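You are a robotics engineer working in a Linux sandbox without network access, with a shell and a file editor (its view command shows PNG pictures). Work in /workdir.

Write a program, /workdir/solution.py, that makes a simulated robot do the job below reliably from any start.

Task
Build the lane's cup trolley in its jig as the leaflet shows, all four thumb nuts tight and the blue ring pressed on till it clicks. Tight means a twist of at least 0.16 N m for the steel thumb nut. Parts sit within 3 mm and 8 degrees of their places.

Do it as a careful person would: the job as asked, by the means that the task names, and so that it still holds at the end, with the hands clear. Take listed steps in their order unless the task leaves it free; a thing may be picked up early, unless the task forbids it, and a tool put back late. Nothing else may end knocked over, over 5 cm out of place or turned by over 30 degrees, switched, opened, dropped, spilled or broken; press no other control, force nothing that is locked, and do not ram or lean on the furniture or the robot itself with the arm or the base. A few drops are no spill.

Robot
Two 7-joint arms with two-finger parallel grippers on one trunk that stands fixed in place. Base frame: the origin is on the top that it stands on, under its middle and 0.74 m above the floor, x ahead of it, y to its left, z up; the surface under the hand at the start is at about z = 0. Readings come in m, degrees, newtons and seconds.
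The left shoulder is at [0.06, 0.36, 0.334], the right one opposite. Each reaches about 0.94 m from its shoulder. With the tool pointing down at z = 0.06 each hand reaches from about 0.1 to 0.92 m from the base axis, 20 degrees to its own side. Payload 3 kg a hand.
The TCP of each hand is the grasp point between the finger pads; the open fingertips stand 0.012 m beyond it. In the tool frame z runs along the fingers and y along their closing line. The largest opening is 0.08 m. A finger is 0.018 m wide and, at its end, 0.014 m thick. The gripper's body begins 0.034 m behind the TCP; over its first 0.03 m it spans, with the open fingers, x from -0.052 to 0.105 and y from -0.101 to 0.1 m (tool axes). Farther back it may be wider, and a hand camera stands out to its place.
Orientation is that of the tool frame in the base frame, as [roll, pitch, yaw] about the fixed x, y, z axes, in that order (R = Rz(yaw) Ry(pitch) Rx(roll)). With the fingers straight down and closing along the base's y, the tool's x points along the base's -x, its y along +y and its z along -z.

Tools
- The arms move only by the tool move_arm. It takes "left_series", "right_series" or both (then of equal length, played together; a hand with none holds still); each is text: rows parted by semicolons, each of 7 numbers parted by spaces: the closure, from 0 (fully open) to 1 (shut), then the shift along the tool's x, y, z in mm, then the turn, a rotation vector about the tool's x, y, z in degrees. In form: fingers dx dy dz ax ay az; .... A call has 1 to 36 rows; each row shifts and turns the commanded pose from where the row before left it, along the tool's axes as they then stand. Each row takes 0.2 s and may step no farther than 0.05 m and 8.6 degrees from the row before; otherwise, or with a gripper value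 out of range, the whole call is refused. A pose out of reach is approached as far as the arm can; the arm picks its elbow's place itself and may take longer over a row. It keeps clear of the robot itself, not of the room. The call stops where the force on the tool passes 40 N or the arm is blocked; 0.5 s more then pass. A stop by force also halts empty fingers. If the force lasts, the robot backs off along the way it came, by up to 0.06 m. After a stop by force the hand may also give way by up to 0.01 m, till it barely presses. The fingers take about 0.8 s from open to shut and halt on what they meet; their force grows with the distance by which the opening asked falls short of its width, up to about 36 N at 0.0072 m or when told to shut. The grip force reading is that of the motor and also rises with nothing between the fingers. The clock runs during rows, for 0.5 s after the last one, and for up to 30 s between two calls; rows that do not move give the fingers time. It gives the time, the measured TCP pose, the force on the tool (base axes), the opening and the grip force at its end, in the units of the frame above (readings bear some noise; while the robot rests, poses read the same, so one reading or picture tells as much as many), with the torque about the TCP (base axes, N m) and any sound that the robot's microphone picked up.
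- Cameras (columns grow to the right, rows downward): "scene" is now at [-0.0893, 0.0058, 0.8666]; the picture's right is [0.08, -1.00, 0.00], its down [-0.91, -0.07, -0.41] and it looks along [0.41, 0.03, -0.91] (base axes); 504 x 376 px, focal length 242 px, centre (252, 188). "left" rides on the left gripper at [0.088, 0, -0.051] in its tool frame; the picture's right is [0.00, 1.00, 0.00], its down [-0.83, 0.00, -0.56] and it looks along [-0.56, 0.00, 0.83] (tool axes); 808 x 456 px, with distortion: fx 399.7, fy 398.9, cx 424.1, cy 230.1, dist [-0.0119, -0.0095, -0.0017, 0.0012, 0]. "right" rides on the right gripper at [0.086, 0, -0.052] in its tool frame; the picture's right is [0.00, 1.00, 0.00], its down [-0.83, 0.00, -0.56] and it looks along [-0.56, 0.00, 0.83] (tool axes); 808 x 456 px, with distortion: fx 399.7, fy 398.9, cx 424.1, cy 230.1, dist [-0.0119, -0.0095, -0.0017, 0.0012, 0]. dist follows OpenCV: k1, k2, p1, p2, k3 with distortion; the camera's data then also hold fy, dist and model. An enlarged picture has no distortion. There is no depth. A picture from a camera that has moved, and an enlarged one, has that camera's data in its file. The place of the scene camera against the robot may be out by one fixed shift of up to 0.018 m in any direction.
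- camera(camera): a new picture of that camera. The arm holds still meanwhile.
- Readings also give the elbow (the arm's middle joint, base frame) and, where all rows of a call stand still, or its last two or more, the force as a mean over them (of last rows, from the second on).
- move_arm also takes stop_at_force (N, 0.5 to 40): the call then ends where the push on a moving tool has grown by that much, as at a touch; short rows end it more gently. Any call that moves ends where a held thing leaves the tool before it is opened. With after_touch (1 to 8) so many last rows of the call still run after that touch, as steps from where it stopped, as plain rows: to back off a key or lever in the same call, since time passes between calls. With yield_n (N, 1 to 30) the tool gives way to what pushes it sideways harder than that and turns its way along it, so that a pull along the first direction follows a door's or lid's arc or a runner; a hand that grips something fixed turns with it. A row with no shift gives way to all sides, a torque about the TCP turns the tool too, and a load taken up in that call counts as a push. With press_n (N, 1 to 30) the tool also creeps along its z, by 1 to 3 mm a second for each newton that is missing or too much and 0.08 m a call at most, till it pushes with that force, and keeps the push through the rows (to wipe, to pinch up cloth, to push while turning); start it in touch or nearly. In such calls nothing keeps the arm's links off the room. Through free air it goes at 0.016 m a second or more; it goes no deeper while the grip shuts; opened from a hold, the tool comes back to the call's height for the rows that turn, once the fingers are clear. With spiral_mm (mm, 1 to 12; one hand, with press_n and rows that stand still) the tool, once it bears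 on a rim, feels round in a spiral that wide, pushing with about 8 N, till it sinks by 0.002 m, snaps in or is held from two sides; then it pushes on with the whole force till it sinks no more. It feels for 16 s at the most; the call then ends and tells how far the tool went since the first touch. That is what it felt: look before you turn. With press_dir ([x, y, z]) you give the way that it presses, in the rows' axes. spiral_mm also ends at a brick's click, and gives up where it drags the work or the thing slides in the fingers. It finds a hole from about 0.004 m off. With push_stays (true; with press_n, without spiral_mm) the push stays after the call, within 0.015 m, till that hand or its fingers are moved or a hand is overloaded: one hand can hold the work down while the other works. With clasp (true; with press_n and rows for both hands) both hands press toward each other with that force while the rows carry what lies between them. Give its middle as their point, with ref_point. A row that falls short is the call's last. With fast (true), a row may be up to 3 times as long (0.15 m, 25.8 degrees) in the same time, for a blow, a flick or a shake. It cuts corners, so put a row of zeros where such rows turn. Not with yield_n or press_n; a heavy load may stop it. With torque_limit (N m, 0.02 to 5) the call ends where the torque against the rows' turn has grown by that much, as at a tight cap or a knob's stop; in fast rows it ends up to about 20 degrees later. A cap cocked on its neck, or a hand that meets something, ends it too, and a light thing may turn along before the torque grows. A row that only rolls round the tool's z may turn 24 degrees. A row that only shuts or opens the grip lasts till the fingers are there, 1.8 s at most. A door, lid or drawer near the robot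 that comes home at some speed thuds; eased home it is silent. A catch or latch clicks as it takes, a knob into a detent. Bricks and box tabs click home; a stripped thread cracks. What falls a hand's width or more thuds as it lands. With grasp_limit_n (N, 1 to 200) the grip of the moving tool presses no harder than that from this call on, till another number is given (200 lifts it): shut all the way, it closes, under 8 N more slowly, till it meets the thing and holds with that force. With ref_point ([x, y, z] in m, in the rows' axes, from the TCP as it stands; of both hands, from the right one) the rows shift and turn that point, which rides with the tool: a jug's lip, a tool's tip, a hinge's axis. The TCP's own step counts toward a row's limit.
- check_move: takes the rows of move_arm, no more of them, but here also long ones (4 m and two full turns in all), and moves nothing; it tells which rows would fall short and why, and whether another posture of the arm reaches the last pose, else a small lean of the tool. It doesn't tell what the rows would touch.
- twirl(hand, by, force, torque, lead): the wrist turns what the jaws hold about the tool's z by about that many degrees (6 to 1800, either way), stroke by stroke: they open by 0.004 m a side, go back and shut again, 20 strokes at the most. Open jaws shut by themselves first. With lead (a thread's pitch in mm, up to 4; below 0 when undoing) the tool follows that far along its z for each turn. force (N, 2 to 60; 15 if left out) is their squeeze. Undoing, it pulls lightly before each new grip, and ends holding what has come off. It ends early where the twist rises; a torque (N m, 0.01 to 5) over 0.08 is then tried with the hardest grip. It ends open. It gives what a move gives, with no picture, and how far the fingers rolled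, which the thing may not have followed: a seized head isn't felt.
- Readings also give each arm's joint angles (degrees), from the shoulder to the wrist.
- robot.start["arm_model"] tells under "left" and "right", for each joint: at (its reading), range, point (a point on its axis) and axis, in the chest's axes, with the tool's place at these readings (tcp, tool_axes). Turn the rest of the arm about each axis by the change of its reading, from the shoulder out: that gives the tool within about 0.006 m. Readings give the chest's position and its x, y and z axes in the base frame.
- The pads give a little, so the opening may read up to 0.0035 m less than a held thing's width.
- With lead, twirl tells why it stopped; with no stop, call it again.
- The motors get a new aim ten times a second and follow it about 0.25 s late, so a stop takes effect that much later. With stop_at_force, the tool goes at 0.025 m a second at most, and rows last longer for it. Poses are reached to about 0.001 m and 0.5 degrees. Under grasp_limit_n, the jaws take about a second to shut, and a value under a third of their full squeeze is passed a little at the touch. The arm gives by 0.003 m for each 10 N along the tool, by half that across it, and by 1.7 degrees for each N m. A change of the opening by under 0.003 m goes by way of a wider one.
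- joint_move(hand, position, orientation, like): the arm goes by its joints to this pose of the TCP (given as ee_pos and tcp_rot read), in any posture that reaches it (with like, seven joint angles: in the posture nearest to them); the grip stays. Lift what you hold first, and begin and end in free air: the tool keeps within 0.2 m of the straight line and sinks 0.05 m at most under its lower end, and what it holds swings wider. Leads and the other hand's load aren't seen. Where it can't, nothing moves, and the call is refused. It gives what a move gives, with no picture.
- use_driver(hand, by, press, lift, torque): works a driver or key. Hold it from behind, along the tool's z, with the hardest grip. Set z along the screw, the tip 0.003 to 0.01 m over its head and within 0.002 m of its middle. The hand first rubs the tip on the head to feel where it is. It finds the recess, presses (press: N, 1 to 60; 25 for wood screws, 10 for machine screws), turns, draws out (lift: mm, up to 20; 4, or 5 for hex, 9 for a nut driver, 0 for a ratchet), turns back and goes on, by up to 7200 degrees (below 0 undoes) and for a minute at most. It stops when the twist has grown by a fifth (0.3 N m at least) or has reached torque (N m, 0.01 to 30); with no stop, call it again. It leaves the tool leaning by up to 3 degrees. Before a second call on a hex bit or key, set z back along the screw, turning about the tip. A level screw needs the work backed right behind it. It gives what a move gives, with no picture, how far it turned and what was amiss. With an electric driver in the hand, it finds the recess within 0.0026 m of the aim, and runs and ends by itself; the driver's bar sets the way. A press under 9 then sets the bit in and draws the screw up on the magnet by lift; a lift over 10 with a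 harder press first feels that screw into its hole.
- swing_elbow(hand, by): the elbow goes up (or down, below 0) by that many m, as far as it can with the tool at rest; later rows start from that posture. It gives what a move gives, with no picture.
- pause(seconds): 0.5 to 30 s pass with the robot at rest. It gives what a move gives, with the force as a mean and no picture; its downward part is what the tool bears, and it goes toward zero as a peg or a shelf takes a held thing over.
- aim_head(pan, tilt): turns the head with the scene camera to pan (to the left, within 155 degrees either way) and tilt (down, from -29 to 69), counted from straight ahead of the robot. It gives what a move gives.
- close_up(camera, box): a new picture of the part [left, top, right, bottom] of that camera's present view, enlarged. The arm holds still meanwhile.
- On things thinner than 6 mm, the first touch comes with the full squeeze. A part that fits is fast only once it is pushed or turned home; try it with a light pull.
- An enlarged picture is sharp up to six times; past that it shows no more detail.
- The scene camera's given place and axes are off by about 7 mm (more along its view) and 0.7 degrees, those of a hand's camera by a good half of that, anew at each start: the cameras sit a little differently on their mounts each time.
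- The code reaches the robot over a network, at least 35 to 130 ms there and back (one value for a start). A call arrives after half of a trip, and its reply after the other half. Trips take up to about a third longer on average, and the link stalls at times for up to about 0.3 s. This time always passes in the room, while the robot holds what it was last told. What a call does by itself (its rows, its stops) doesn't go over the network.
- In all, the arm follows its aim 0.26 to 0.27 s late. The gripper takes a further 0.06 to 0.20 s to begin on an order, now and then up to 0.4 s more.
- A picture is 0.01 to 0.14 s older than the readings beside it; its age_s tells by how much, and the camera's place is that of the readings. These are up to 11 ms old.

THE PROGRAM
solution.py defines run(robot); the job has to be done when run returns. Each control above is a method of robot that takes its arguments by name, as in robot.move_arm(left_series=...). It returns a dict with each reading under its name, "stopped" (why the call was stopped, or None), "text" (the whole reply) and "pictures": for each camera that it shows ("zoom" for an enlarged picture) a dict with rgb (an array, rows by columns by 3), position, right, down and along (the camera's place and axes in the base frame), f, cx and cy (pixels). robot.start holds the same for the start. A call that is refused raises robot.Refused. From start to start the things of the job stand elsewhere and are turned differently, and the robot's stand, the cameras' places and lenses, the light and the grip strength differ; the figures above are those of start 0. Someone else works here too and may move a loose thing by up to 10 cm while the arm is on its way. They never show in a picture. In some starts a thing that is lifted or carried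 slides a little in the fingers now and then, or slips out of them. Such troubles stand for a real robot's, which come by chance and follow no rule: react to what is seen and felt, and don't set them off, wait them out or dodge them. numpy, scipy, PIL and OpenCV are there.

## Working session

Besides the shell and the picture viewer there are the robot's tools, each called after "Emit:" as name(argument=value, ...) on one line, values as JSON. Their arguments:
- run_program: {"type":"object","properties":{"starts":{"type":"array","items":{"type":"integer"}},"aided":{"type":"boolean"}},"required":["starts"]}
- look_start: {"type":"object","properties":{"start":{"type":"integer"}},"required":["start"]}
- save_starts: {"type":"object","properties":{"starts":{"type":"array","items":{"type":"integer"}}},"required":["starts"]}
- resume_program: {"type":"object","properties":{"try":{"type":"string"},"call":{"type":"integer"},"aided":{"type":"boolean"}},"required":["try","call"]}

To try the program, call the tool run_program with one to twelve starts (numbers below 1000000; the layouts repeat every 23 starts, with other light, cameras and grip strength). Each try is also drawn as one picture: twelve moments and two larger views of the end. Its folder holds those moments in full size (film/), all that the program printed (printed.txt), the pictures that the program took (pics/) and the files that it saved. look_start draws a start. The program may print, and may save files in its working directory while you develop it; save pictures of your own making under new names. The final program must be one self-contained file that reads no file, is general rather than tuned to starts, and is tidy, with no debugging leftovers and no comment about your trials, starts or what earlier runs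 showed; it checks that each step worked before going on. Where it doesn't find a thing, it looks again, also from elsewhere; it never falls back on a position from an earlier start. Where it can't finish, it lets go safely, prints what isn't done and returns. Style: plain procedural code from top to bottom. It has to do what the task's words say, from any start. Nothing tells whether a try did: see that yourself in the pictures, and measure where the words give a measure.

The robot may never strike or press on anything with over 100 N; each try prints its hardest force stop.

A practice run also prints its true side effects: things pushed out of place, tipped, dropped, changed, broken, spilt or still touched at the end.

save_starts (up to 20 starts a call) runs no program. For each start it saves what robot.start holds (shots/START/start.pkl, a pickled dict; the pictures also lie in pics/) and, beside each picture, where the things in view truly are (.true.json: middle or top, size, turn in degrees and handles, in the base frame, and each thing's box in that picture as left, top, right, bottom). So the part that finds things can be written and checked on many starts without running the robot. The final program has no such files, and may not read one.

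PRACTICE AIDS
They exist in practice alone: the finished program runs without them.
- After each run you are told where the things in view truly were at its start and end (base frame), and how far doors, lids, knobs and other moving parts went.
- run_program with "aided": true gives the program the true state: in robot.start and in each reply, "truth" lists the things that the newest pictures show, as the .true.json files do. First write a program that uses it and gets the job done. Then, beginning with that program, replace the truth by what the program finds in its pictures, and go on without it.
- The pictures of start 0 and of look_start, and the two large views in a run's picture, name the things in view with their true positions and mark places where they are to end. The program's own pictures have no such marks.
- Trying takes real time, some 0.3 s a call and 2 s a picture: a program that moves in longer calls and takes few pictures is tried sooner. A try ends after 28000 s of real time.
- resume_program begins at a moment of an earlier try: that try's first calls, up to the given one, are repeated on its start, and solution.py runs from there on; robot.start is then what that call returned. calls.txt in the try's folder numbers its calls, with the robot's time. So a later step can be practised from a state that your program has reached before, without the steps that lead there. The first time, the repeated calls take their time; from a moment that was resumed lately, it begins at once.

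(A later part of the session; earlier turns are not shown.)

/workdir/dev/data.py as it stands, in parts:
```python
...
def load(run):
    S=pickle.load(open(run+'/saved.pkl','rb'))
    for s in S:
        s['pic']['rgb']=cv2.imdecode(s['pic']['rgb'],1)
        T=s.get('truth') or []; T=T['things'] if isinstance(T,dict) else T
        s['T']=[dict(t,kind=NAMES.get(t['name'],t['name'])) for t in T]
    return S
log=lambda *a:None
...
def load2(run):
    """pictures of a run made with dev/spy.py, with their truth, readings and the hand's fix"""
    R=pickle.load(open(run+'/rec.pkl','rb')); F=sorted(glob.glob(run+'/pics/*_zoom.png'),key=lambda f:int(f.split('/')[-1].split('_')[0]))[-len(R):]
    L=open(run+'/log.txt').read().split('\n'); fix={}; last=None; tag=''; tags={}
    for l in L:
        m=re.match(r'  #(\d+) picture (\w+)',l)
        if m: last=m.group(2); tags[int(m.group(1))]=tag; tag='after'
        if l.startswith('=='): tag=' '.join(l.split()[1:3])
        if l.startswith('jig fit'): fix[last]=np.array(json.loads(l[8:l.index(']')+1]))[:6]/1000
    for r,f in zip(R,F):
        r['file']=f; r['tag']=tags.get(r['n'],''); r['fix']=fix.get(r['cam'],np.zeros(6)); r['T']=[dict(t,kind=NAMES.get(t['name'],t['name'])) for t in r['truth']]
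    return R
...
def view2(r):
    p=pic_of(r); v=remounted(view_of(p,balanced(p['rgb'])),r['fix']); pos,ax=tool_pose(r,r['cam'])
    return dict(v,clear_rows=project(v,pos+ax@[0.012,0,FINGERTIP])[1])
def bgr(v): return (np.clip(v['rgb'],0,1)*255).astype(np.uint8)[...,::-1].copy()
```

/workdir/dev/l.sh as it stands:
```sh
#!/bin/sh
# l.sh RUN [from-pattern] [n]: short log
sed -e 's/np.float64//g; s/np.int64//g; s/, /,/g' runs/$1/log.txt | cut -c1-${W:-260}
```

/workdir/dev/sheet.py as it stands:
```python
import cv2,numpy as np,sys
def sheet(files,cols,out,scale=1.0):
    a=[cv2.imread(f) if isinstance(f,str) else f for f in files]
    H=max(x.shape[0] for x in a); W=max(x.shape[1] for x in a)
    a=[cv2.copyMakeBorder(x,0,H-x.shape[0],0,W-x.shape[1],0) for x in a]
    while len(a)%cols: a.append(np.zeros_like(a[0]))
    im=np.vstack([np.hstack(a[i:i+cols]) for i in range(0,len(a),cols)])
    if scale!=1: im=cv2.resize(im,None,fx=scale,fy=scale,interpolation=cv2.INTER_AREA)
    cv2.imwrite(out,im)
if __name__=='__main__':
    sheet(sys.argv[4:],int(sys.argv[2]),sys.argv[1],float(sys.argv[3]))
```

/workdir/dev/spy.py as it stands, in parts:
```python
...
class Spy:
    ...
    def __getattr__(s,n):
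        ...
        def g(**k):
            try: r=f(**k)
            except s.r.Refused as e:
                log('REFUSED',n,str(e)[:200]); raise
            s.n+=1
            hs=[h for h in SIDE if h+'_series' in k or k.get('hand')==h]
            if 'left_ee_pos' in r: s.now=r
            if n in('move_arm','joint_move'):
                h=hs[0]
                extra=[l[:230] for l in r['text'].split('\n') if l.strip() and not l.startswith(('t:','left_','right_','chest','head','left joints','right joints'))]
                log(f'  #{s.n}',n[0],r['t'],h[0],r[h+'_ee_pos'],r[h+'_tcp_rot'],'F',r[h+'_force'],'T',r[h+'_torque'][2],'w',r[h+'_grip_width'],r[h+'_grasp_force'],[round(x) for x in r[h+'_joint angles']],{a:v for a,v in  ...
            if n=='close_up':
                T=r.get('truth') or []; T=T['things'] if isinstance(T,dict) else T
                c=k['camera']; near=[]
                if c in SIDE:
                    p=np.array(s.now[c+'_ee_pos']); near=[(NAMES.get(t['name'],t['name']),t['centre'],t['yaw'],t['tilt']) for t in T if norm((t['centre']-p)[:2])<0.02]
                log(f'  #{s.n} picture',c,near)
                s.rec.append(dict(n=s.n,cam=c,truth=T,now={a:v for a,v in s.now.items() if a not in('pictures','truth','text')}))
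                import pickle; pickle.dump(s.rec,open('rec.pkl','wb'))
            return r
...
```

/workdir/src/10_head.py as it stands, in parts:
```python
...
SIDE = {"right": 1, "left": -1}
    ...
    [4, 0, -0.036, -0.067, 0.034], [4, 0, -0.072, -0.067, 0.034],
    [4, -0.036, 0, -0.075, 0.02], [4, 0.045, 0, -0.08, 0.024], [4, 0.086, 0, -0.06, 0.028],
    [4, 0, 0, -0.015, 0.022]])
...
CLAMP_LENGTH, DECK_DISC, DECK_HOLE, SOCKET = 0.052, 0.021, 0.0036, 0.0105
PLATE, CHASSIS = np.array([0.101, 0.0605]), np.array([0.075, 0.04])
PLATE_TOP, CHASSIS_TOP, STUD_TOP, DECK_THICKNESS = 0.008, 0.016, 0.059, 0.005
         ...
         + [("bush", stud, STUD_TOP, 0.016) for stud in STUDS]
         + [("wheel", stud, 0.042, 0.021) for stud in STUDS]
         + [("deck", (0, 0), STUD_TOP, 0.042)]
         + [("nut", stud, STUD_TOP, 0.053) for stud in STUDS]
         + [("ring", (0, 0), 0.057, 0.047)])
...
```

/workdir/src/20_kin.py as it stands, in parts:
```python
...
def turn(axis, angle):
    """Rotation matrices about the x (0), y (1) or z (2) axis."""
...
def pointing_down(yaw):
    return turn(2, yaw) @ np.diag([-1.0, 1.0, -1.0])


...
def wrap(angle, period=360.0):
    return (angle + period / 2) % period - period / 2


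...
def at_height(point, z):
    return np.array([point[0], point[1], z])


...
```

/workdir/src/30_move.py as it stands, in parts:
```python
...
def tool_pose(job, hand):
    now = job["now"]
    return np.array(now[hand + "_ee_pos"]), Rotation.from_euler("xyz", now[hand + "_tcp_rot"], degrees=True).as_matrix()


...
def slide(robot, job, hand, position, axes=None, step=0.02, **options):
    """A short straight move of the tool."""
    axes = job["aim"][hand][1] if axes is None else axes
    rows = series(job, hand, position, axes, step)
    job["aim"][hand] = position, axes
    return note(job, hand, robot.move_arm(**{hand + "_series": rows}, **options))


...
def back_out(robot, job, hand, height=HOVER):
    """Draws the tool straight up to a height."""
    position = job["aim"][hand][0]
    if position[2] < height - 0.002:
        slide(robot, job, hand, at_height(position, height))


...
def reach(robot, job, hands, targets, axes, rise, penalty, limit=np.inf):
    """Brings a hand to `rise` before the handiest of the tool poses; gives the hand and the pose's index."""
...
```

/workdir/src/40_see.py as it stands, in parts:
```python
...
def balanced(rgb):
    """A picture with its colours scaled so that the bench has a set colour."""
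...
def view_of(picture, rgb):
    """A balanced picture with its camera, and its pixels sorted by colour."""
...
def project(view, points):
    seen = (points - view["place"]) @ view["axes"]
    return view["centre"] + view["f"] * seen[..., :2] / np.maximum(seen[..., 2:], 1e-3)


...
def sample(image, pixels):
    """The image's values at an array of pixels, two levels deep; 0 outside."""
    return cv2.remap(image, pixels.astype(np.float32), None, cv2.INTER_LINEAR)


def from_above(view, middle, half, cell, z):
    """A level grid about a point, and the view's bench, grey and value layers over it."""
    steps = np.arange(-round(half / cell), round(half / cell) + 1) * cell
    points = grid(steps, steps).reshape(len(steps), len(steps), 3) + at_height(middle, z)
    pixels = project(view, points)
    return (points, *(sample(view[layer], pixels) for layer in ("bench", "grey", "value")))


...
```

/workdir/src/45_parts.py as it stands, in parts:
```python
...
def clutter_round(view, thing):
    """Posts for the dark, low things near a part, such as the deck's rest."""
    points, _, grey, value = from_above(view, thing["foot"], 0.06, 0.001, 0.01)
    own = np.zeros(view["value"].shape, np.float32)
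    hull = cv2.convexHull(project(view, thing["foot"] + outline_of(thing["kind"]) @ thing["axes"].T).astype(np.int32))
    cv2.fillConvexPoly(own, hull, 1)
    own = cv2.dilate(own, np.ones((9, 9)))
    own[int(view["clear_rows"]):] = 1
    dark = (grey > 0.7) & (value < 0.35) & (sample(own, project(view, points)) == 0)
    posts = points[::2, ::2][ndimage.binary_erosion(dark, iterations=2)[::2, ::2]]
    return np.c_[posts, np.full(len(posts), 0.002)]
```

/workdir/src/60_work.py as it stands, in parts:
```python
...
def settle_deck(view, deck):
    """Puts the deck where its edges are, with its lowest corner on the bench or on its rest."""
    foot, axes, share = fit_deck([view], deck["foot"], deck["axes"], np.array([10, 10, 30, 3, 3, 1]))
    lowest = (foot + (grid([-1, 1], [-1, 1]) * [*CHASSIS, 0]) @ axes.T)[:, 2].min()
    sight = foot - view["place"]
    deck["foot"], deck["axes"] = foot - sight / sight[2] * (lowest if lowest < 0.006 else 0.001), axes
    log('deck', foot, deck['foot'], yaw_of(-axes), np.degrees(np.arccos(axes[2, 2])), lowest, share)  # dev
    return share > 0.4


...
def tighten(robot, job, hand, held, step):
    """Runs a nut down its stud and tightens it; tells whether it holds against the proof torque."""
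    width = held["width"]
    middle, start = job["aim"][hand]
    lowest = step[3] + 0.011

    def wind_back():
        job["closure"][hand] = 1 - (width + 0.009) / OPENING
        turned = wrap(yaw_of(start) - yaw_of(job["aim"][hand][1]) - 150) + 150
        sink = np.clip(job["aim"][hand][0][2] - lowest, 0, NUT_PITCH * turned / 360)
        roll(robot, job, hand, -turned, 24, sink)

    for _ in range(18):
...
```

```bash
cd /workdir; python3 - <<'E'
p='src/10_head.py'; s=open(p).read()
s=s.replace("PLATE, CHASSIS = np.array([0.101, 0.0605]), np.array([0.075, 0.04])","PLATE, CHASSIS = np.array([0.0994, 0.0595]), np.array([0.0746, 0.0396])")
s=s.replace('("wheel", stud, 0.042, 0.021)','("wheel", stud, 0.042, 0.022)').replace('("nut", stud, STUD_TOP, 0.053)','("nut", stud, STUD_TOP, 0.047)')
s=s.replace("    [4, -0.036, 0, -0.075, 0.02],","    [4, 0, 0.085, -0.052, 0.022], [4, 0, -0.085, -0.052, 0.022],\n    [4, -0.036, 0, -0.075, 0.02],")
open(p,'w').write(s)
p='src/60_work.py'; s=open(p).read()
s=s.replace("lowest = step[3] + 0.011","lowest = step[3] + 0.016")
s=s.replace("(lowest if lowest < 0.006 else 0.001)","(lowest if lowest < 0.006 else 0)")
open(p,'w').write(s)
p='src/45_parts.py'; s=open(p).read()
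s=s.replace('''    points, _, grey, value = from_above(view, thing["foot"], 0.06, 0.001, 0.01)
''','''    points, _, _, value = from_above(view, thing["foot"], 0.06, 0.001, 0.01)
    pixels = project(view, points)
    red, green, blue = np.moveaxis(cv2.blur(sample(view["rgb"], pixels), (3, 3)), -1, 0)
''').replace('''dark = (grey > 0.7) & (value < 0.35) & (sample(own, project(view, points)) == 0)''','''dark = (red > 0.93 * green) & (blue > 1.02 * green) & (value < 0.4) & (sample(own, pixels) == 0)''')
open(p,'w').write(s)
p='dev/spy.py'; s=open(p).read()
s=s.replace("            if n=='close_up':","            if n=='check_move' and 'every row' not in r['text']: log('  CHECK',r['text'][:500].replace('\\n',' '))\n            if n=='close_up':")
open(p,'w').write(s)
E
cat > /tmp/a.py <<'E'
exec(open('/workdir/dev/data.py').read())
ims=[]
for run in sorted(glob.glob('runs/020_*')):
    for s in load(run):
        if s['tag'] in('hover nut','hover ring','hover deck'):
            v=view_of(s['pic'],balanced(s['pic']['rgb'])); v['clear_rows']=320
            r,g,b=np.moveaxis(cv2.blur(v['rgb'],(5,5)),-1,0); m=(r>.93*g)&(b>1.02*g)&(v['value']<.4)
            im=bgr(v); im[ndimage.binary_erosion(m,iterations=3)]=(0,0,255); ims.append(im)
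for r in load2('runs/022_start0'):
    if r['tag']=='hover wheel' and len(ims)<16:
        v=view2(r); r,g,b=np.moveaxis(cv2.blur(v['rgb'],(5,5)),-1,0); m=(r>.93*g)&(b>1.02*g)&(v['value']<.4)
        im=bgr(v); im[ndimage.binary_erosion(m,iterations=3)]=(0,0,255); ims.append(im)
sheet(ims,4,'/tmp/v.png',0.4)
E
python3 /tmp/a.py; grep -n '== hover bush' runs/022_start3/log.txt | sed -n 4p; sed -n 150,158p runs/022_start3/log.txt | cut -c1-220; sed -n 135,165p runs/022_start3/calls.txt | tr '\n' ';'
```

```text
164:== hover bush [0.1578, 0.276, 0.0] None None None
  #144 m 192.4 r [0.3844, 0.1855, 0.1249] [-180.0, 0.2, -165.0] F [0.6, 0.2, -0.4] T -0.01 w 0.0205 0.1 [57, 30, 2, 108, -2, 41, 46] {} 
  #146 picture right [('bush', [0.386, 0.188, 0.029], 12.0, 0)]
  #147 j 197.9 r [0.1576, 0.2758, 0.125] [179.8, -0.1, -14.9] F [0.4, 0.1, 0.5] T 0.01 w 0.0205 0.0 [74, 32, 8, 106, -6, 43, -80]  
  #149 j 200.0 r [0.1577, 0.2757, 0.125] [-180.0, -0.1, -60.2] F [-0.3, 0.3, -0.2] T -0.01 w 0.0205 0.1 [70, 32, 13, 106, -10, 43, -32]  
  #151 j 201.4 r [0.1579, 0.2756, 0.1254] [179.9, 0.0, -45.0] F [0.3, 0.0, 0.0] T -0.03 w 0.0205 0.1 [74, 32, 8, 106, -6, 43, -50]  
  #153 j 202.7 r [0.1577, 0.2756, 0.125] [179.9, -0.1, -29.9] F [-0.4, 0.7, -0.6] T -0.01 w 0.0205 0.1 [71, 32, 11, 106, -8, 43, -63]  
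  #155 j 204.2 r [0.158, 0.2759, 0.1265] [179.9, 12.2, -60.4] F [-0.7, 0.6, 0.2] T -0.01 w 0.0205 0.0 [76, 29, 4, 114, 12, 29, -50]  
  #157 j 205.5 r [0.1581, 0.2763, 0.1264] [-179.9, 11.9, -45.0] F [0.2, 0.6, -0.2] T -0.01 w 0.0205 0.1 [70, 30, 11, 112, 8, 32, -63]  
  #159 j 206.9 r [0.1582, 0.2756, 0.1271] [179.8, 20.1, -60.3] F [-0.9, 0.3, -0.9] T 0.0 w 0.0205 0.1 [71, 28, 10, 117, 24, 21, -61]  
135 181.1 s move_arm;136 182.3 s joint_move;137 182.5 s check_move;138 183.6 s pause;139 183.8 s close_up;140 184.9 s move_arm;141 185.9 s move_arm;142 189.4 s move_arm;143 190.7 s move_arm;144 192.4 s move_arm;145 193.5 s pause;146 193.6 s close_up;147 197.9 s joint_move;148 198.0 s check_move;149 200.0 s joint_move;150 200.1 s check_move;151 201.4 s joint_move;152 201.5 s check_move;153 202.7 s joint_move;154 202.8 s check_move;155 204.2 s joint_move;156 204.3 s check_move;157 205.5 s joint_move;158 205.6 s check_move;159 206.9 s joint_move;160 207.0 s check_move;161 208.2 s joint_move;162 208.3 s check_move;163 209.6 s joint_move;164 209.7 s check_move;165 210.9 s joint_move;
```

View /tmp/v.png

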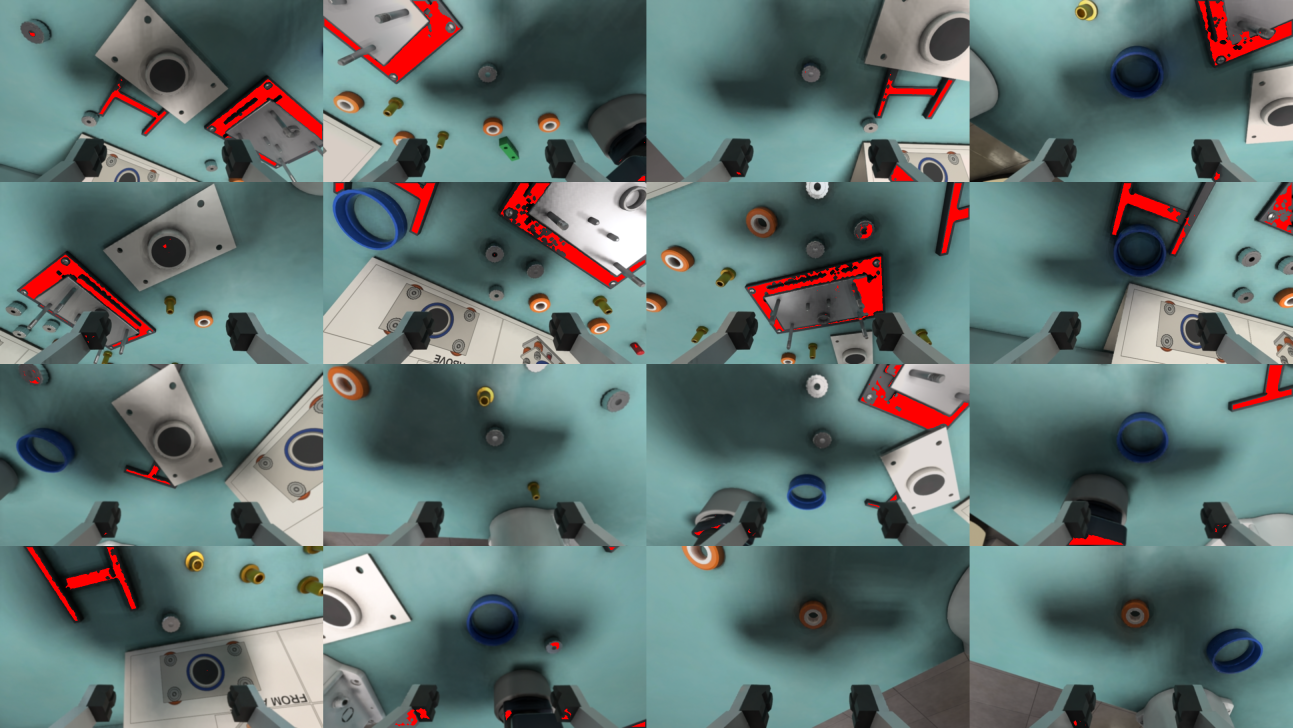

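```bash
cd /workdir; cat > dev/run_e.py <<'E'
def run(robot):
    for dz in (20,):
        for n in (1,3,5):
            print(n,robot.check_move(right_series=';'.join([f'0.7 0 0 {dz} 0 0 0']*n))['text'][:600])
    print(robot.start['left_joint angles'],robot.start['left_ee_pos'])
E
cp dev/run_e.py solution.py
```

```text
(no output)
```

Emit:
resume_program(try="022_start3", call=151)

```text
start 3: the program ran to its end; ended at 200 s after 3 calls; force stops 0; side effects: none; picture: runs/023_start3/film.png
truly, at the start (base frame, m): brass bush middle [0.426, 0.25, 0.013], turned 74.0 degrees; guide wheel middle [0.518, 0.25, 0.007], turned -95.0 degrees; guide wheel middle [0.417, 0.341, 0.007], turned -124.0 degrees; guide wheel middle [0.47, 0.01, 0.007], turned 135.0 degrees; brass bush middle [0.45, 0.307, 0.013], turned -82.0 degrees; guide wheel middle [0.492, 0.082, 0.007], turned -46.0 degrees; belt clamp middle [0.619, 0.393, 0.008], turned -45.0 degrees; sensor tag middle [0.647, 0.177, 0.01], turned -37.0 degrees; trolley deck middle [0.313, -0.049, 0.017], turned -81.0 degrees; steel thumb nut middle [0.31, 0.179, 0.007], turned -109.0 degrees; steel thumb nut middle [0.22, 0.133, 0.007], turned 20.0 degrees; steel thumb nut middle [0.2, 0.073, 0.007], turned -54.0 degrees; steel thumb nut middle [0.271, 0.263, 0.007], turned 80.0 degrees; cup ring middle [0.139, -0.007, 0.011], turned -136.0 degrees; leaflet middle [0.579, -0.083, 0.133], turned -135.0 degrees; trolley chassis middle [0.368, 0.127, 0.034], turned -135.0 degrees
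truly, at the end (base frame, m): brass bush middle [0.427, 0.147, 0.029], turned 70.0 degrees; guide wheel middle [0.518, 0.25, 0.007], turned -95.0 degrees; guide wheel middle [0.417, 0.341, 0.007], turned -124.0 degrees; brass bush middle [0.156, 0.276, 0.013], turned 108.0 degrees; brass bush middle [0.348, 0.067, 0.029], turned -110.0 degrees; guide wheel middle [0.492, 0.082, 0.007], turned -46.0 degrees; belt clamp middle [0.374, 0.12, 0.024], turned -135.0 degrees; sensor tag middle [0.351, 0.145, 0.026], turned -8.0 degrees; trolley deck middle [0.313, -0.049, 0.017], turned -81.0 degrees; steel thumb nut middle [0.2, 0.073, 0.007], turned -54.0 degrees; cup ring middle [0.139, -0.007, 0.011], turned -136.0 degrees; trolley chassis middle [0.367, 0.127, 0.034], turned -135.0 degrees
1 every row is in reach
3 right hand would fall short: row 2, 3 (row 2: the arm would meet the robot's body; short by 0.02 m and 0.0 degrees; no clear posture reaches the last pose from here; it does with the tool turned by [21.0, 21.0, 0.0] degrees about the base axes)
5 right hand would fall short: row 2, 3, 4, 5 (row 2: the arm would meet the robot's body; short by 0.02 m and 0.0 degrees; no clear posture reaches the last pose from here; it does with the tool turned by [21.0, 21.0, 0.0] degrees about the base axes)
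[36.9, -58.1, 0.3, 116.1, 0.3, 122.0, -0.8] [0.1747, 0.2708, 0.6378]
```

```bash
cd /workdir; cat > dev/run_e.py <<'E'
def run(robot):
    job=dict(now=robot.start); h='right'
    p0,a0=tool_pose(job,h)
    def ok(p,a):
        rows=[]; p1,a1=p0,a0
        for q,b in ((at_height(mid,0.125),a),(at_height(mid,p[2]),a),(p,a)):
            rows.append(' '.join(f'{v:.2f}' for v in (0.65,*(a1.T@(q-p1)*1000),*Rotation.from_matrix(a1.T@b).as_rotvec(degrees=True)))); p1,a1=q,b
        t=robot.check_move(right_series=';'.join(rows))['text']
        return 'every row' in t or ('no clear posture' not in t and 'other posture' in t and 0)
    for name,c,bs in (('base',np.array([.06,.36,0]),(-41,-90,0)),('mast',np.zeros(3),(0,-40))):
      for b in bs:
        u=np.array([np.cos(np.radians(b)),np.sin(np.radians(b)),0]); mid=c+0.22*u; o=[]
        for z,dy,lean in ((.02,0,0),(.06,0,0),(.1,0,0),(.02,90,0),(.02,0,-20),(.02,180,45)):
            a=pointing_down(b+dy)@turn(1,lean); lo,hi=0.06,0.22
            for _ in range(5):
                r=(lo+hi)/2
                if ok(at_height(c+r*u,z),a): hi=r
                else: lo=r
            o.append(round(hi,3))
        print(name,b,o)
E
cat src/10_head.py src/20_kin.py src/30_move.py dev/run_e.py > solution.py
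```

```text
(no output)
```

Emit:
resume_program(try="022_start3", call=151)

```text
start 3: the program ran to its end; ended at 219 s after 150 calls; force stops 0; side effects: none; picture: runs/024_start3/film.png
truly, at the start (base frame, m): brass bush middle [0.426, 0.25, 0.013], turned 74.0 degrees; guide wheel middle [0.518, 0.25, 0.007], turned -95.0 degrees; guide wheel middle [0.417, 0.341, 0.007], turned -124.0 degrees; guide wheel middle [0.47, 0.01, 0.007], turned 135.0 degrees; brass bush middle [0.45, 0.307, 0.013], turned -82.0 degrees; guide wheel middle [0.492, 0.082, 0.007], turned -46.0 degrees; belt clamp middle [0.619, 0.393, 0.008], turned -45.0 degrees; sensor tag middle [0.647, 0.177, 0.01], turned -37.0 degrees; trolley deck middle [0.313, -0.049, 0.017], turned -81.0 degrees; steel thumb nut middle [0.31, 0.179, 0.007], turned -109.0 degrees; steel thumb nut middle [0.22, 0.133, 0.007], turned 20.0 degrees; steel thumb nut middle [0.2, 0.073, 0.007], turned -54.0 degrees; steel thumb nut middle [0.271, 0.263, 0.007], turned 80.0 degrees; cup ring middle [0.139, -0.007, 0.011], turned -136.0 degrees; leaflet middle [0.579, -0.083, 0.133], turned -135.0 degrees; trolley chassis middle [0.368, 0.127, 0.034], turned -135.0 degrees
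truly, at the end (base frame, m): brass bush middle [0.427, 0.147, 0.029], turned 70.0 degrees; guide wheel middle [0.518, 0.25, 0.007], turned -95.0 degrees; brass bush middle [0.386, 0.188, 0.029], turned 12.0 degrees; guide wheel middle [0.417, 0.341, 0.007], turned -124.0 degrees; brass bush middle [0.156, 0.276, 0.013], turned 108.0 degrees; guide wheel middle [0.47, 0.01, 0.007], turned 135.0 degrees; brass bush middle [0.348, 0.067, 0.029], turned -110.0 degrees; guide wheel middle [0.492, 0.082, 0.007], turned -46.0 degrees; belt clamp middle [0.374, 0.12, 0.024], turned -135.0 degrees; sensor tag middle [0.351, 0.145, 0.026], turned -8.0 degrees; trolley deck middle [0.313, -0.049, 0.017], turned -81.0 degrees; steel thumb nut middle [0.2, 0.073, 0.007], turned -54.0 degrees; cup ring middle [0.139, -0.007, 0.011], turned -136.0 degrees; trolley chassis middle [0.367, 0.127, 0.034], turned -135.0 degrees
base -41 [0.22, 0.22, 0.22, 0.21, 0.22, 0.22]
base -90 [0.22, 0.22, 0.22, 0.22, 0.22, 0.22]
base 0 [0.22, 0.22, 0.22, 0.205, 0.22, 0.22]
mast 0 [0.14, 0.12, 0.115, 0.135, 0.18, 0.215]
mast -40 [0.22, 0.22, 0.22, 0.22, 0.21, 0.22]
```

```bash
cd /workdir; cat > dev/run_e.py <<'E'
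def run(robot):
    job=dict(now=robot.start); h='right'
    p0,a0=tool_pose(job,h)
    def txt(*poses):
        rows=[]; p1,a1=p0,a0
        for q,b in poses:
            rows.append(' '.join(f'{v:.2f}' for v in (0.65,*(a1.T@(q-p1)*1000),*Rotation.from_matrix(a1.T@b).as_rotvec(degrees=True)))); p1,a1=q,b
        t=robot.check_move(right_series=';'.join(rows))['text']
        return t.replace('right hand would fall short: ','').replace("the arm would meet the robot's body",'BODY').replace('no clear posture reaches the last pose from here','NONE').replace('degrees','')[:110]
    c=np.array([.06,.36,0])
    for b in (-41,-90,0):
        u=np.array([np.cos(np.radians(b)),np.sin(np.radians(b)),0])
        for r,lean in ((.2,0),(.16,0),(.145,0),(.129,-20),(.129,-12)):
            a=pointing_down(b)@turn(1,lean)
            print(b,r,lean,txt((at_height(c+r*u,.125),a),(at_height(c+r*u,.02),a)))
E
cat src/10_head.py src/20_kin.py src/30_move.py dev/run_e.py > solution.py
```

```text
(no output)
```

Emit:
resume_program(try="022_start3", call=151)

```text
start 3: the program ran to its end; ended at 201 s after 15 calls; force stops 0; side effects: none; picture: runs/025_start3/film.png
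truly, at the start (base frame, m): brass bush middle [0.426, 0.25, 0.013], turned 74.0 degrees; guide wheel middle [0.518, 0.25, 0.007], turned -95.0 degrees; guide wheel middle [0.417, 0.341, 0.007], turned -124.0 degrees; guide wheel middle [0.47, 0.01, 0.007], turned 135.0 degrees; brass bush middle [0.45, 0.307, 0.013], turned -82.0 degrees; guide wheel middle [0.492, 0.082, 0.007], turned -46.0 degrees; belt clamp middle [0.619, 0.393, 0.008], turned -45.0 degrees; sensor tag middle [0.647, 0.177, 0.01], turned -37.0 degrees; trolley deck middle [0.313, -0.049, 0.017], turned -81.0 degrees; steel thumb nut middle [0.31, 0.179, 0.007], turned -109.0 degrees; steel thumb nut middle [0.22, 0.133, 0.007], turned 20.0 degrees; steel thumb nut middle [0.2, 0.073, 0.007], turned -54.0 degrees; steel thumb nut middle [0.271, 0.263, 0.007], turned 80.0 degrees; cup ring middle [0.139, -0.007, 0.011], turned -136.0 degrees; leaflet middle [0.579, -0.083, 0.133], turned -135.0 degrees; trolley chassis middle [0.368, 0.127, 0.034], turned -135.0 degrees
truly, at the end (base frame, m): brass bush middle [0.427, 0.147, 0.029], turned 70.0 degrees; guide wheel middle [0.518, 0.25, 0.007], turned -95.0 degrees; brass bush middle [0.386, 0.188, 0.029], turned 12.0 degrees; guide wheel middle [0.417, 0.341, 0.007], turned -124.0 degrees; brass bush middle [0.156, 0.276, 0.013], turned 108.0 degrees; guide wheel middle [0.47, 0.01, 0.007], turned 135.0 degrees; brass bush middle [0.348, 0.067, 0.029], turned -110.0 degrees; guide wheel middle [0.492, 0.082, 0.007], turned -46.0 degrees; belt clamp middle [0.374, 0.12, 0.024], turned -135.0 degrees; sensor tag middle [0.351, 0.145, 0.026], turned -8.0 degrees; trolley deck middle [0.313, -0.049, 0.017], turned -81.0 degrees; steel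 thumb nut middle [0.2, 0.073, 0.007], turned -54.0 degrees; cup ring middle [0.139, -0.007, 0.011], turned -136.0 degrees; trolley chassis middle [0.367, 0.127, 0.034], turned -135.0 degrees
-41 0.2 0 row 1, 2 (row 1: the arm would meet the other arm; short by 0.049 m and 121.0 ; NONE; it does with the tool tu
-41 0.16 0 row 1, 2 (row 1: the arm would meet the other arm; short by 0.022 m and 128.0 ; NONE)
-41 0.145 0 row 1, 2 (row 1: BODY; short by 0.014 m and 143.0 ; NONE)
-41 0.129 -20 row 1, 2 (row 1: BODY; short by 0.001 m and 149.0 ; NONE)
-41 0.129 -12 row 1, 2 (row 1: BODY; short by 0.001 m and 149.0 ; NONE)
-90 0.2 0 row 1, 2 (row 1: BODY; short by 0.118 m and 106.0 ; NONE; it does with the tool turned by [11.0, 11.0, 0.0]  a
-90 0.16 0 row 1, 2 (row 1: BODY; short by 0.104 m and 114.0 ; NONE)
-90 0.145 0 row 1, 2 (row 1: BODY; short by 0.098 m and 115.0 ; NONE)
-90 0.129 -20 row 1, 2 (row 1: BODY; short by 0.092 m and 115.0 ; NONE)
-90 0.129 -12 row 1, 2 (row 1: BODY; short by 0.092 m and 116.0 ; NONE)
0 0.2 0 row 1, 2 (row 1: the arm would meet the other arm; short by 0.1 m and 101.0 ; NONE; it does with the tool turn
0 0.16 0 row 1, 2 (row 1: BODY; short by 0.091 m and 117.0 ; NONE)
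0 0.145 0 row 1, 2 (row 1: BODY; short by 0.084 m and 118.0 ; NONE)
0 0.129 -20 row 1, 2 (row 1: BODY; short by 0.079 m and 119.0 ; NONE)
0 0.129 -12 row 1, 2 (row 1: BODY; short by 0.079 m and 119.0 ; NONE)
```

```bash
cd /workdir; cat > dev/run_e.py <<'E'
def run(robot):
    job=dict(now=robot.start); h='right'
    p0,a0=tool_pose(job,h)
    def ok(p,a):
        rows=[]; p1,a1=p0,a0
        for q,b in ((at_height(mid,0.14),a),(at_height(mid,p[2]),a),(p,a)):
            rows.append(' '.join(f'{v:.2f}' for v in (0.65,*(a1.T@(q-p1)*1000),*Rotation.from_matrix(a1.T@b).as_rotvec(degrees=True)))); p1,a1=q,b
        return 'every row' in robot.check_move(right_series=';'.join(rows))['text']
    for name,c,bs in (('base',np.array([.06,.36,0]),(-41,-75,0)),('mast',np.zeros(3),(0,-25))):
      for b in bs:
        u=np.array([np.cos(np.radians(b)),np.sin(np.radians(b)),0]); mid=c+0.22*u; o=[]
        for z,dy,lean in ((.02,180,0),(.06,180,0),(.1,180,0),(.02,150,0),(.02,90,0),(.02,180,-20),(.02,0,45)):
            a=pointing_down(b+dy)@turn(1,lean); lo,hi=0.06,0.22
            for _ in range(5):
                r=(lo+hi)/2
                if ok(at_height(c+r*u,z),a): hi=r
                else: lo=r
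            o.append(round(hi,3))
        print(name,b,o)
E
cat src/10_head.py src/20_kin.py src/30_move.py dev/run_e.py > solution.py
```

```text
(no output)
```

Emit:
resume_program(try="022_start3", call=151)

```text
start 3: the program ran to its end; ended at 223 s after 175 calls; force stops 0; side effects: none; picture: runs/026_start3/film.png
truly, at the start (base frame, m): brass bush middle [0.426, 0.25, 0.013], turned 74.0 degrees; guide wheel middle [0.518, 0.25, 0.007], turned -95.0 degrees; guide wheel middle [0.417, 0.341, 0.007], turned -124.0 degrees; guide wheel middle [0.47, 0.01, 0.007], turned 135.0 degrees; brass bush middle [0.45, 0.307, 0.013], turned -82.0 degrees; guide wheel middle [0.492, 0.082, 0.007], turned -46.0 degrees; belt clamp middle [0.619, 0.393, 0.008], turned -45.0 degrees; sensor tag middle [0.647, 0.177, 0.01], turned -37.0 degrees; trolley deck middle [0.313, -0.049, 0.017], turned -81.0 degrees; steel thumb nut middle [0.31, 0.179, 0.007], turned -109.0 degrees; steel thumb nut middle [0.22, 0.133, 0.007], turned 20.0 degrees; steel thumb nut middle [0.2, 0.073, 0.007], turned -54.0 degrees; steel thumb nut middle [0.271, 0.263, 0.007], turned 80.0 degrees; cup ring middle [0.139, -0.007, 0.011], turned -136.0 degrees; leaflet middle [0.579, -0.083, 0.133], turned -135.0 degrees; trolley chassis middle [0.368, 0.127, 0.034], turned -135.0 degrees
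truly, at the end (base frame, m): brass bush middle [0.427, 0.147, 0.029], turned 70.0 degrees; guide wheel middle [0.518, 0.25, 0.007], turned -95.0 degrees; brass bush middle [0.386, 0.188, 0.029], turned 12.0 degrees; guide wheel middle [0.417, 0.341, 0.007], turned -124.0 degrees; brass bush middle [0.156, 0.276, 0.013], turned 108.0 degrees; guide wheel middle [0.47, 0.01, 0.007], turned 135.0 degrees; brass bush middle [0.348, 0.067, 0.029], turned -110.0 degrees; guide wheel middle [0.492, 0.082, 0.007], turned -46.0 degrees; belt clamp middle [0.374, 0.12, 0.024], turned -135.0 degrees; sensor tag middle [0.351, 0.145, 0.026], turned -8.0 degrees; trolley deck middle [0.313, -0.049, 0.017], turned -81.0 degrees; steel thumb nut middle [0.2, 0.073, 0.007], turned -54.0 degrees; cup ring middle [0.139, -0.007, 0.011], turned -136.0 degrees; trolley chassis middle [0.367, 0.127, 0.034], turned -135.0 degrees
base -41 [0.155, 0.155, 0.155, 0.16, 0.21, 0.14, 0.135]
base -75 [0.155, 0.155, 0.155, 0.155, 0.21, 0.14, 0.135]
base 0 [0.155, 0.155, 0.155, 0.155, 0.205, 0.135, 0.22]
mast 0 [0.085, 0.07, 0.065, 0.085, 0.135, 0.07, 0.065]
mast -25 [0.085, 0.07, 0.065, 0.085, 0.135, 0.07, 0.065]
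```

```bash
cd /workdir
cat > dev/run_e.py <<'E'
def run(robot):
    robot=Spy(robot); start=robot.start
    job = {"now": start, "closure": {'left':0.0,'right':0.65}, "limits": np.array([[-164.0, 164.0], [-99.0, 99.0], [-164.0, 164.0], [6.0, 174.0], [-164.0, 164.0], [-33.0, 179.0], [-209.0, 119.0]]),
           "shoulder": {'right':np.array([.06,-.36,.334]),'left':np.array([.06,.36,.334])},"leaflet": (0.505,-0.01,-135)}
    job["aim"] = {hand: tool_pose(job, hand) for hand in SIDE}
    spot=np.array([0.6,0.45,0.0]); h='left'; job['closure'][h]=0.65
    for lean in (40,50,60,70,-20,-30):
        axes=pointing_down(np.arange(0,360,15.))@turn(1,lean)
        hh,i=reach(robot,job,[h],spot+[0,0,0.015],axes,0.11,np.abs(wrap(np.arange(0,360,15.)-(190 if lean>0 else 100)))*0.5)
        if hh is None: print(lean,'no'); continue
        slide(robot,job,h,spot+[0,0,0.06]); 
        r=slide(robot,job,h,spot+[0,0,0.005],step=0.002,stop_at_force=3)
        print(lean,i*15,r[h+'_ee_pos'],r[h+'_force'],r[h+'_torque'],bool(r['stopped']))
        back_out(robot,job,h)
E
cat src/10_head.py src/20_kin.py src/30_move.py dev/spy.py dev/run_e.py > solution.py
```

```text
(no output)
```

Emit:
resume_program(try="022_start3", call=151)

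```text
start 3: the program ran to its end; ended at 271 s after 38 calls; force stops 0; side effects: none; picture: runs/027_start3/film.png
truly, at the start (base frame, m): brass bush middle [0.426, 0.25, 0.013], turned 74.0 degrees; guide wheel middle [0.518, 0.25, 0.007], turned -95.0 degrees; guide wheel middle [0.417, 0.341, 0.007], turned -124.0 degrees; guide wheel middle [0.47, 0.01, 0.007], turned 135.0 degrees; brass bush middle [0.45, 0.307, 0.013], turned -82.0 degrees; guide wheel middle [0.492, 0.082, 0.007], turned -46.0 degrees; belt clamp middle [0.619, 0.393, 0.008], turned -45.0 degrees; sensor tag middle [0.647, 0.177, 0.01], turned -37.0 degrees; trolley deck middle [0.313, -0.049, 0.017], turned -81.0 degrees; steel thumb nut middle [0.31, 0.179, 0.007], turned -109.0 degrees; steel thumb nut middle [0.22, 0.133, 0.007], turned 20.0 degrees; steel thumb nut middle [0.2, 0.073, 0.007], turned -54.0 degrees; steel thumb nut middle [0.271, 0.263, 0.007], turned 80.0 degrees; cup ring middle [0.139, -0.007, 0.011], turned -136.0 degrees; leaflet middle [0.579, -0.083, 0.133], turned -135.0 degrees; trolley chassis middle [0.368, 0.127, 0.034], turned -135.0 degrees
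truly, at the end (base frame, m): brass bush middle [0.427, 0.147, 0.029], turned 70.0 degrees; guide wheel middle [0.518, 0.25, 0.007], turned -95.0 degrees; brass bush middle [0.386, 0.188, 0.029], turned 12.0 degrees; guide wheel middle [0.417, 0.341, 0.007], turned -124.0 degrees; brass bush middle [0.156, 0.276, 0.013], turned 108.0 degrees; guide wheel middle [0.47, 0.01, 0.007], turned 135.0 degrees; brass bush middle [0.348, 0.067, 0.029], turned -110.0 degrees; guide wheel middle [0.492, 0.082, 0.007], turned -46.0 degrees; belt clamp middle [0.374, 0.12, 0.024], turned -135.0 degrees; sensor tag middle [0.351, 0.145, 0.026], turned -8.0 degrees; trolley deck middle [0.313, -0.049, 0.017], turned -81.0 degrees; steel thumb nut middle [0.31, 0.179, 0.007], turned -109.0 degrees; steel thumb nut middle [0.22, 0.133, 0.007], turned 20.0 degrees; steel thumb nut middle [0.2, 0.073, 0.007], turned -54.0 degrees; steel thumb nut middle [0.271, 0.263, 0.007], turned 80.0 degrees; cup ring middle [0.139, -0.007, 0.011], turned -136.0 degrees
40 120 [0.6005, 0.4515, 0.0152] [-0.1, 0.0, 0.5] [0.01, 0.0, -0.04] True
50 120 [0.5999, 0.4497, 0.0147] [-0.5, 0.1, 0.6] [0.03, -0.03, -0.02] True
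60 105 [0.5998, 0.4498, 0.0228] [-0.3, 0.4, 0.7] [0.0, 0.05, 0.0] True
70 90 [0.6003, 0.4502, 0.0332] [0.5, 0.1, 0.8] [0.04, 0.04, 0.0] True
-20 90 [0.5998, 0.4483, 0.0145] [-0.6, 0.3, 0.2] [0.0, 0.01, -0.01] True
-30 90 [0.5998, 0.4502, 0.0151] [0.1, 0.9, 0.5] [0.0, 0.01, 0.01] True
```

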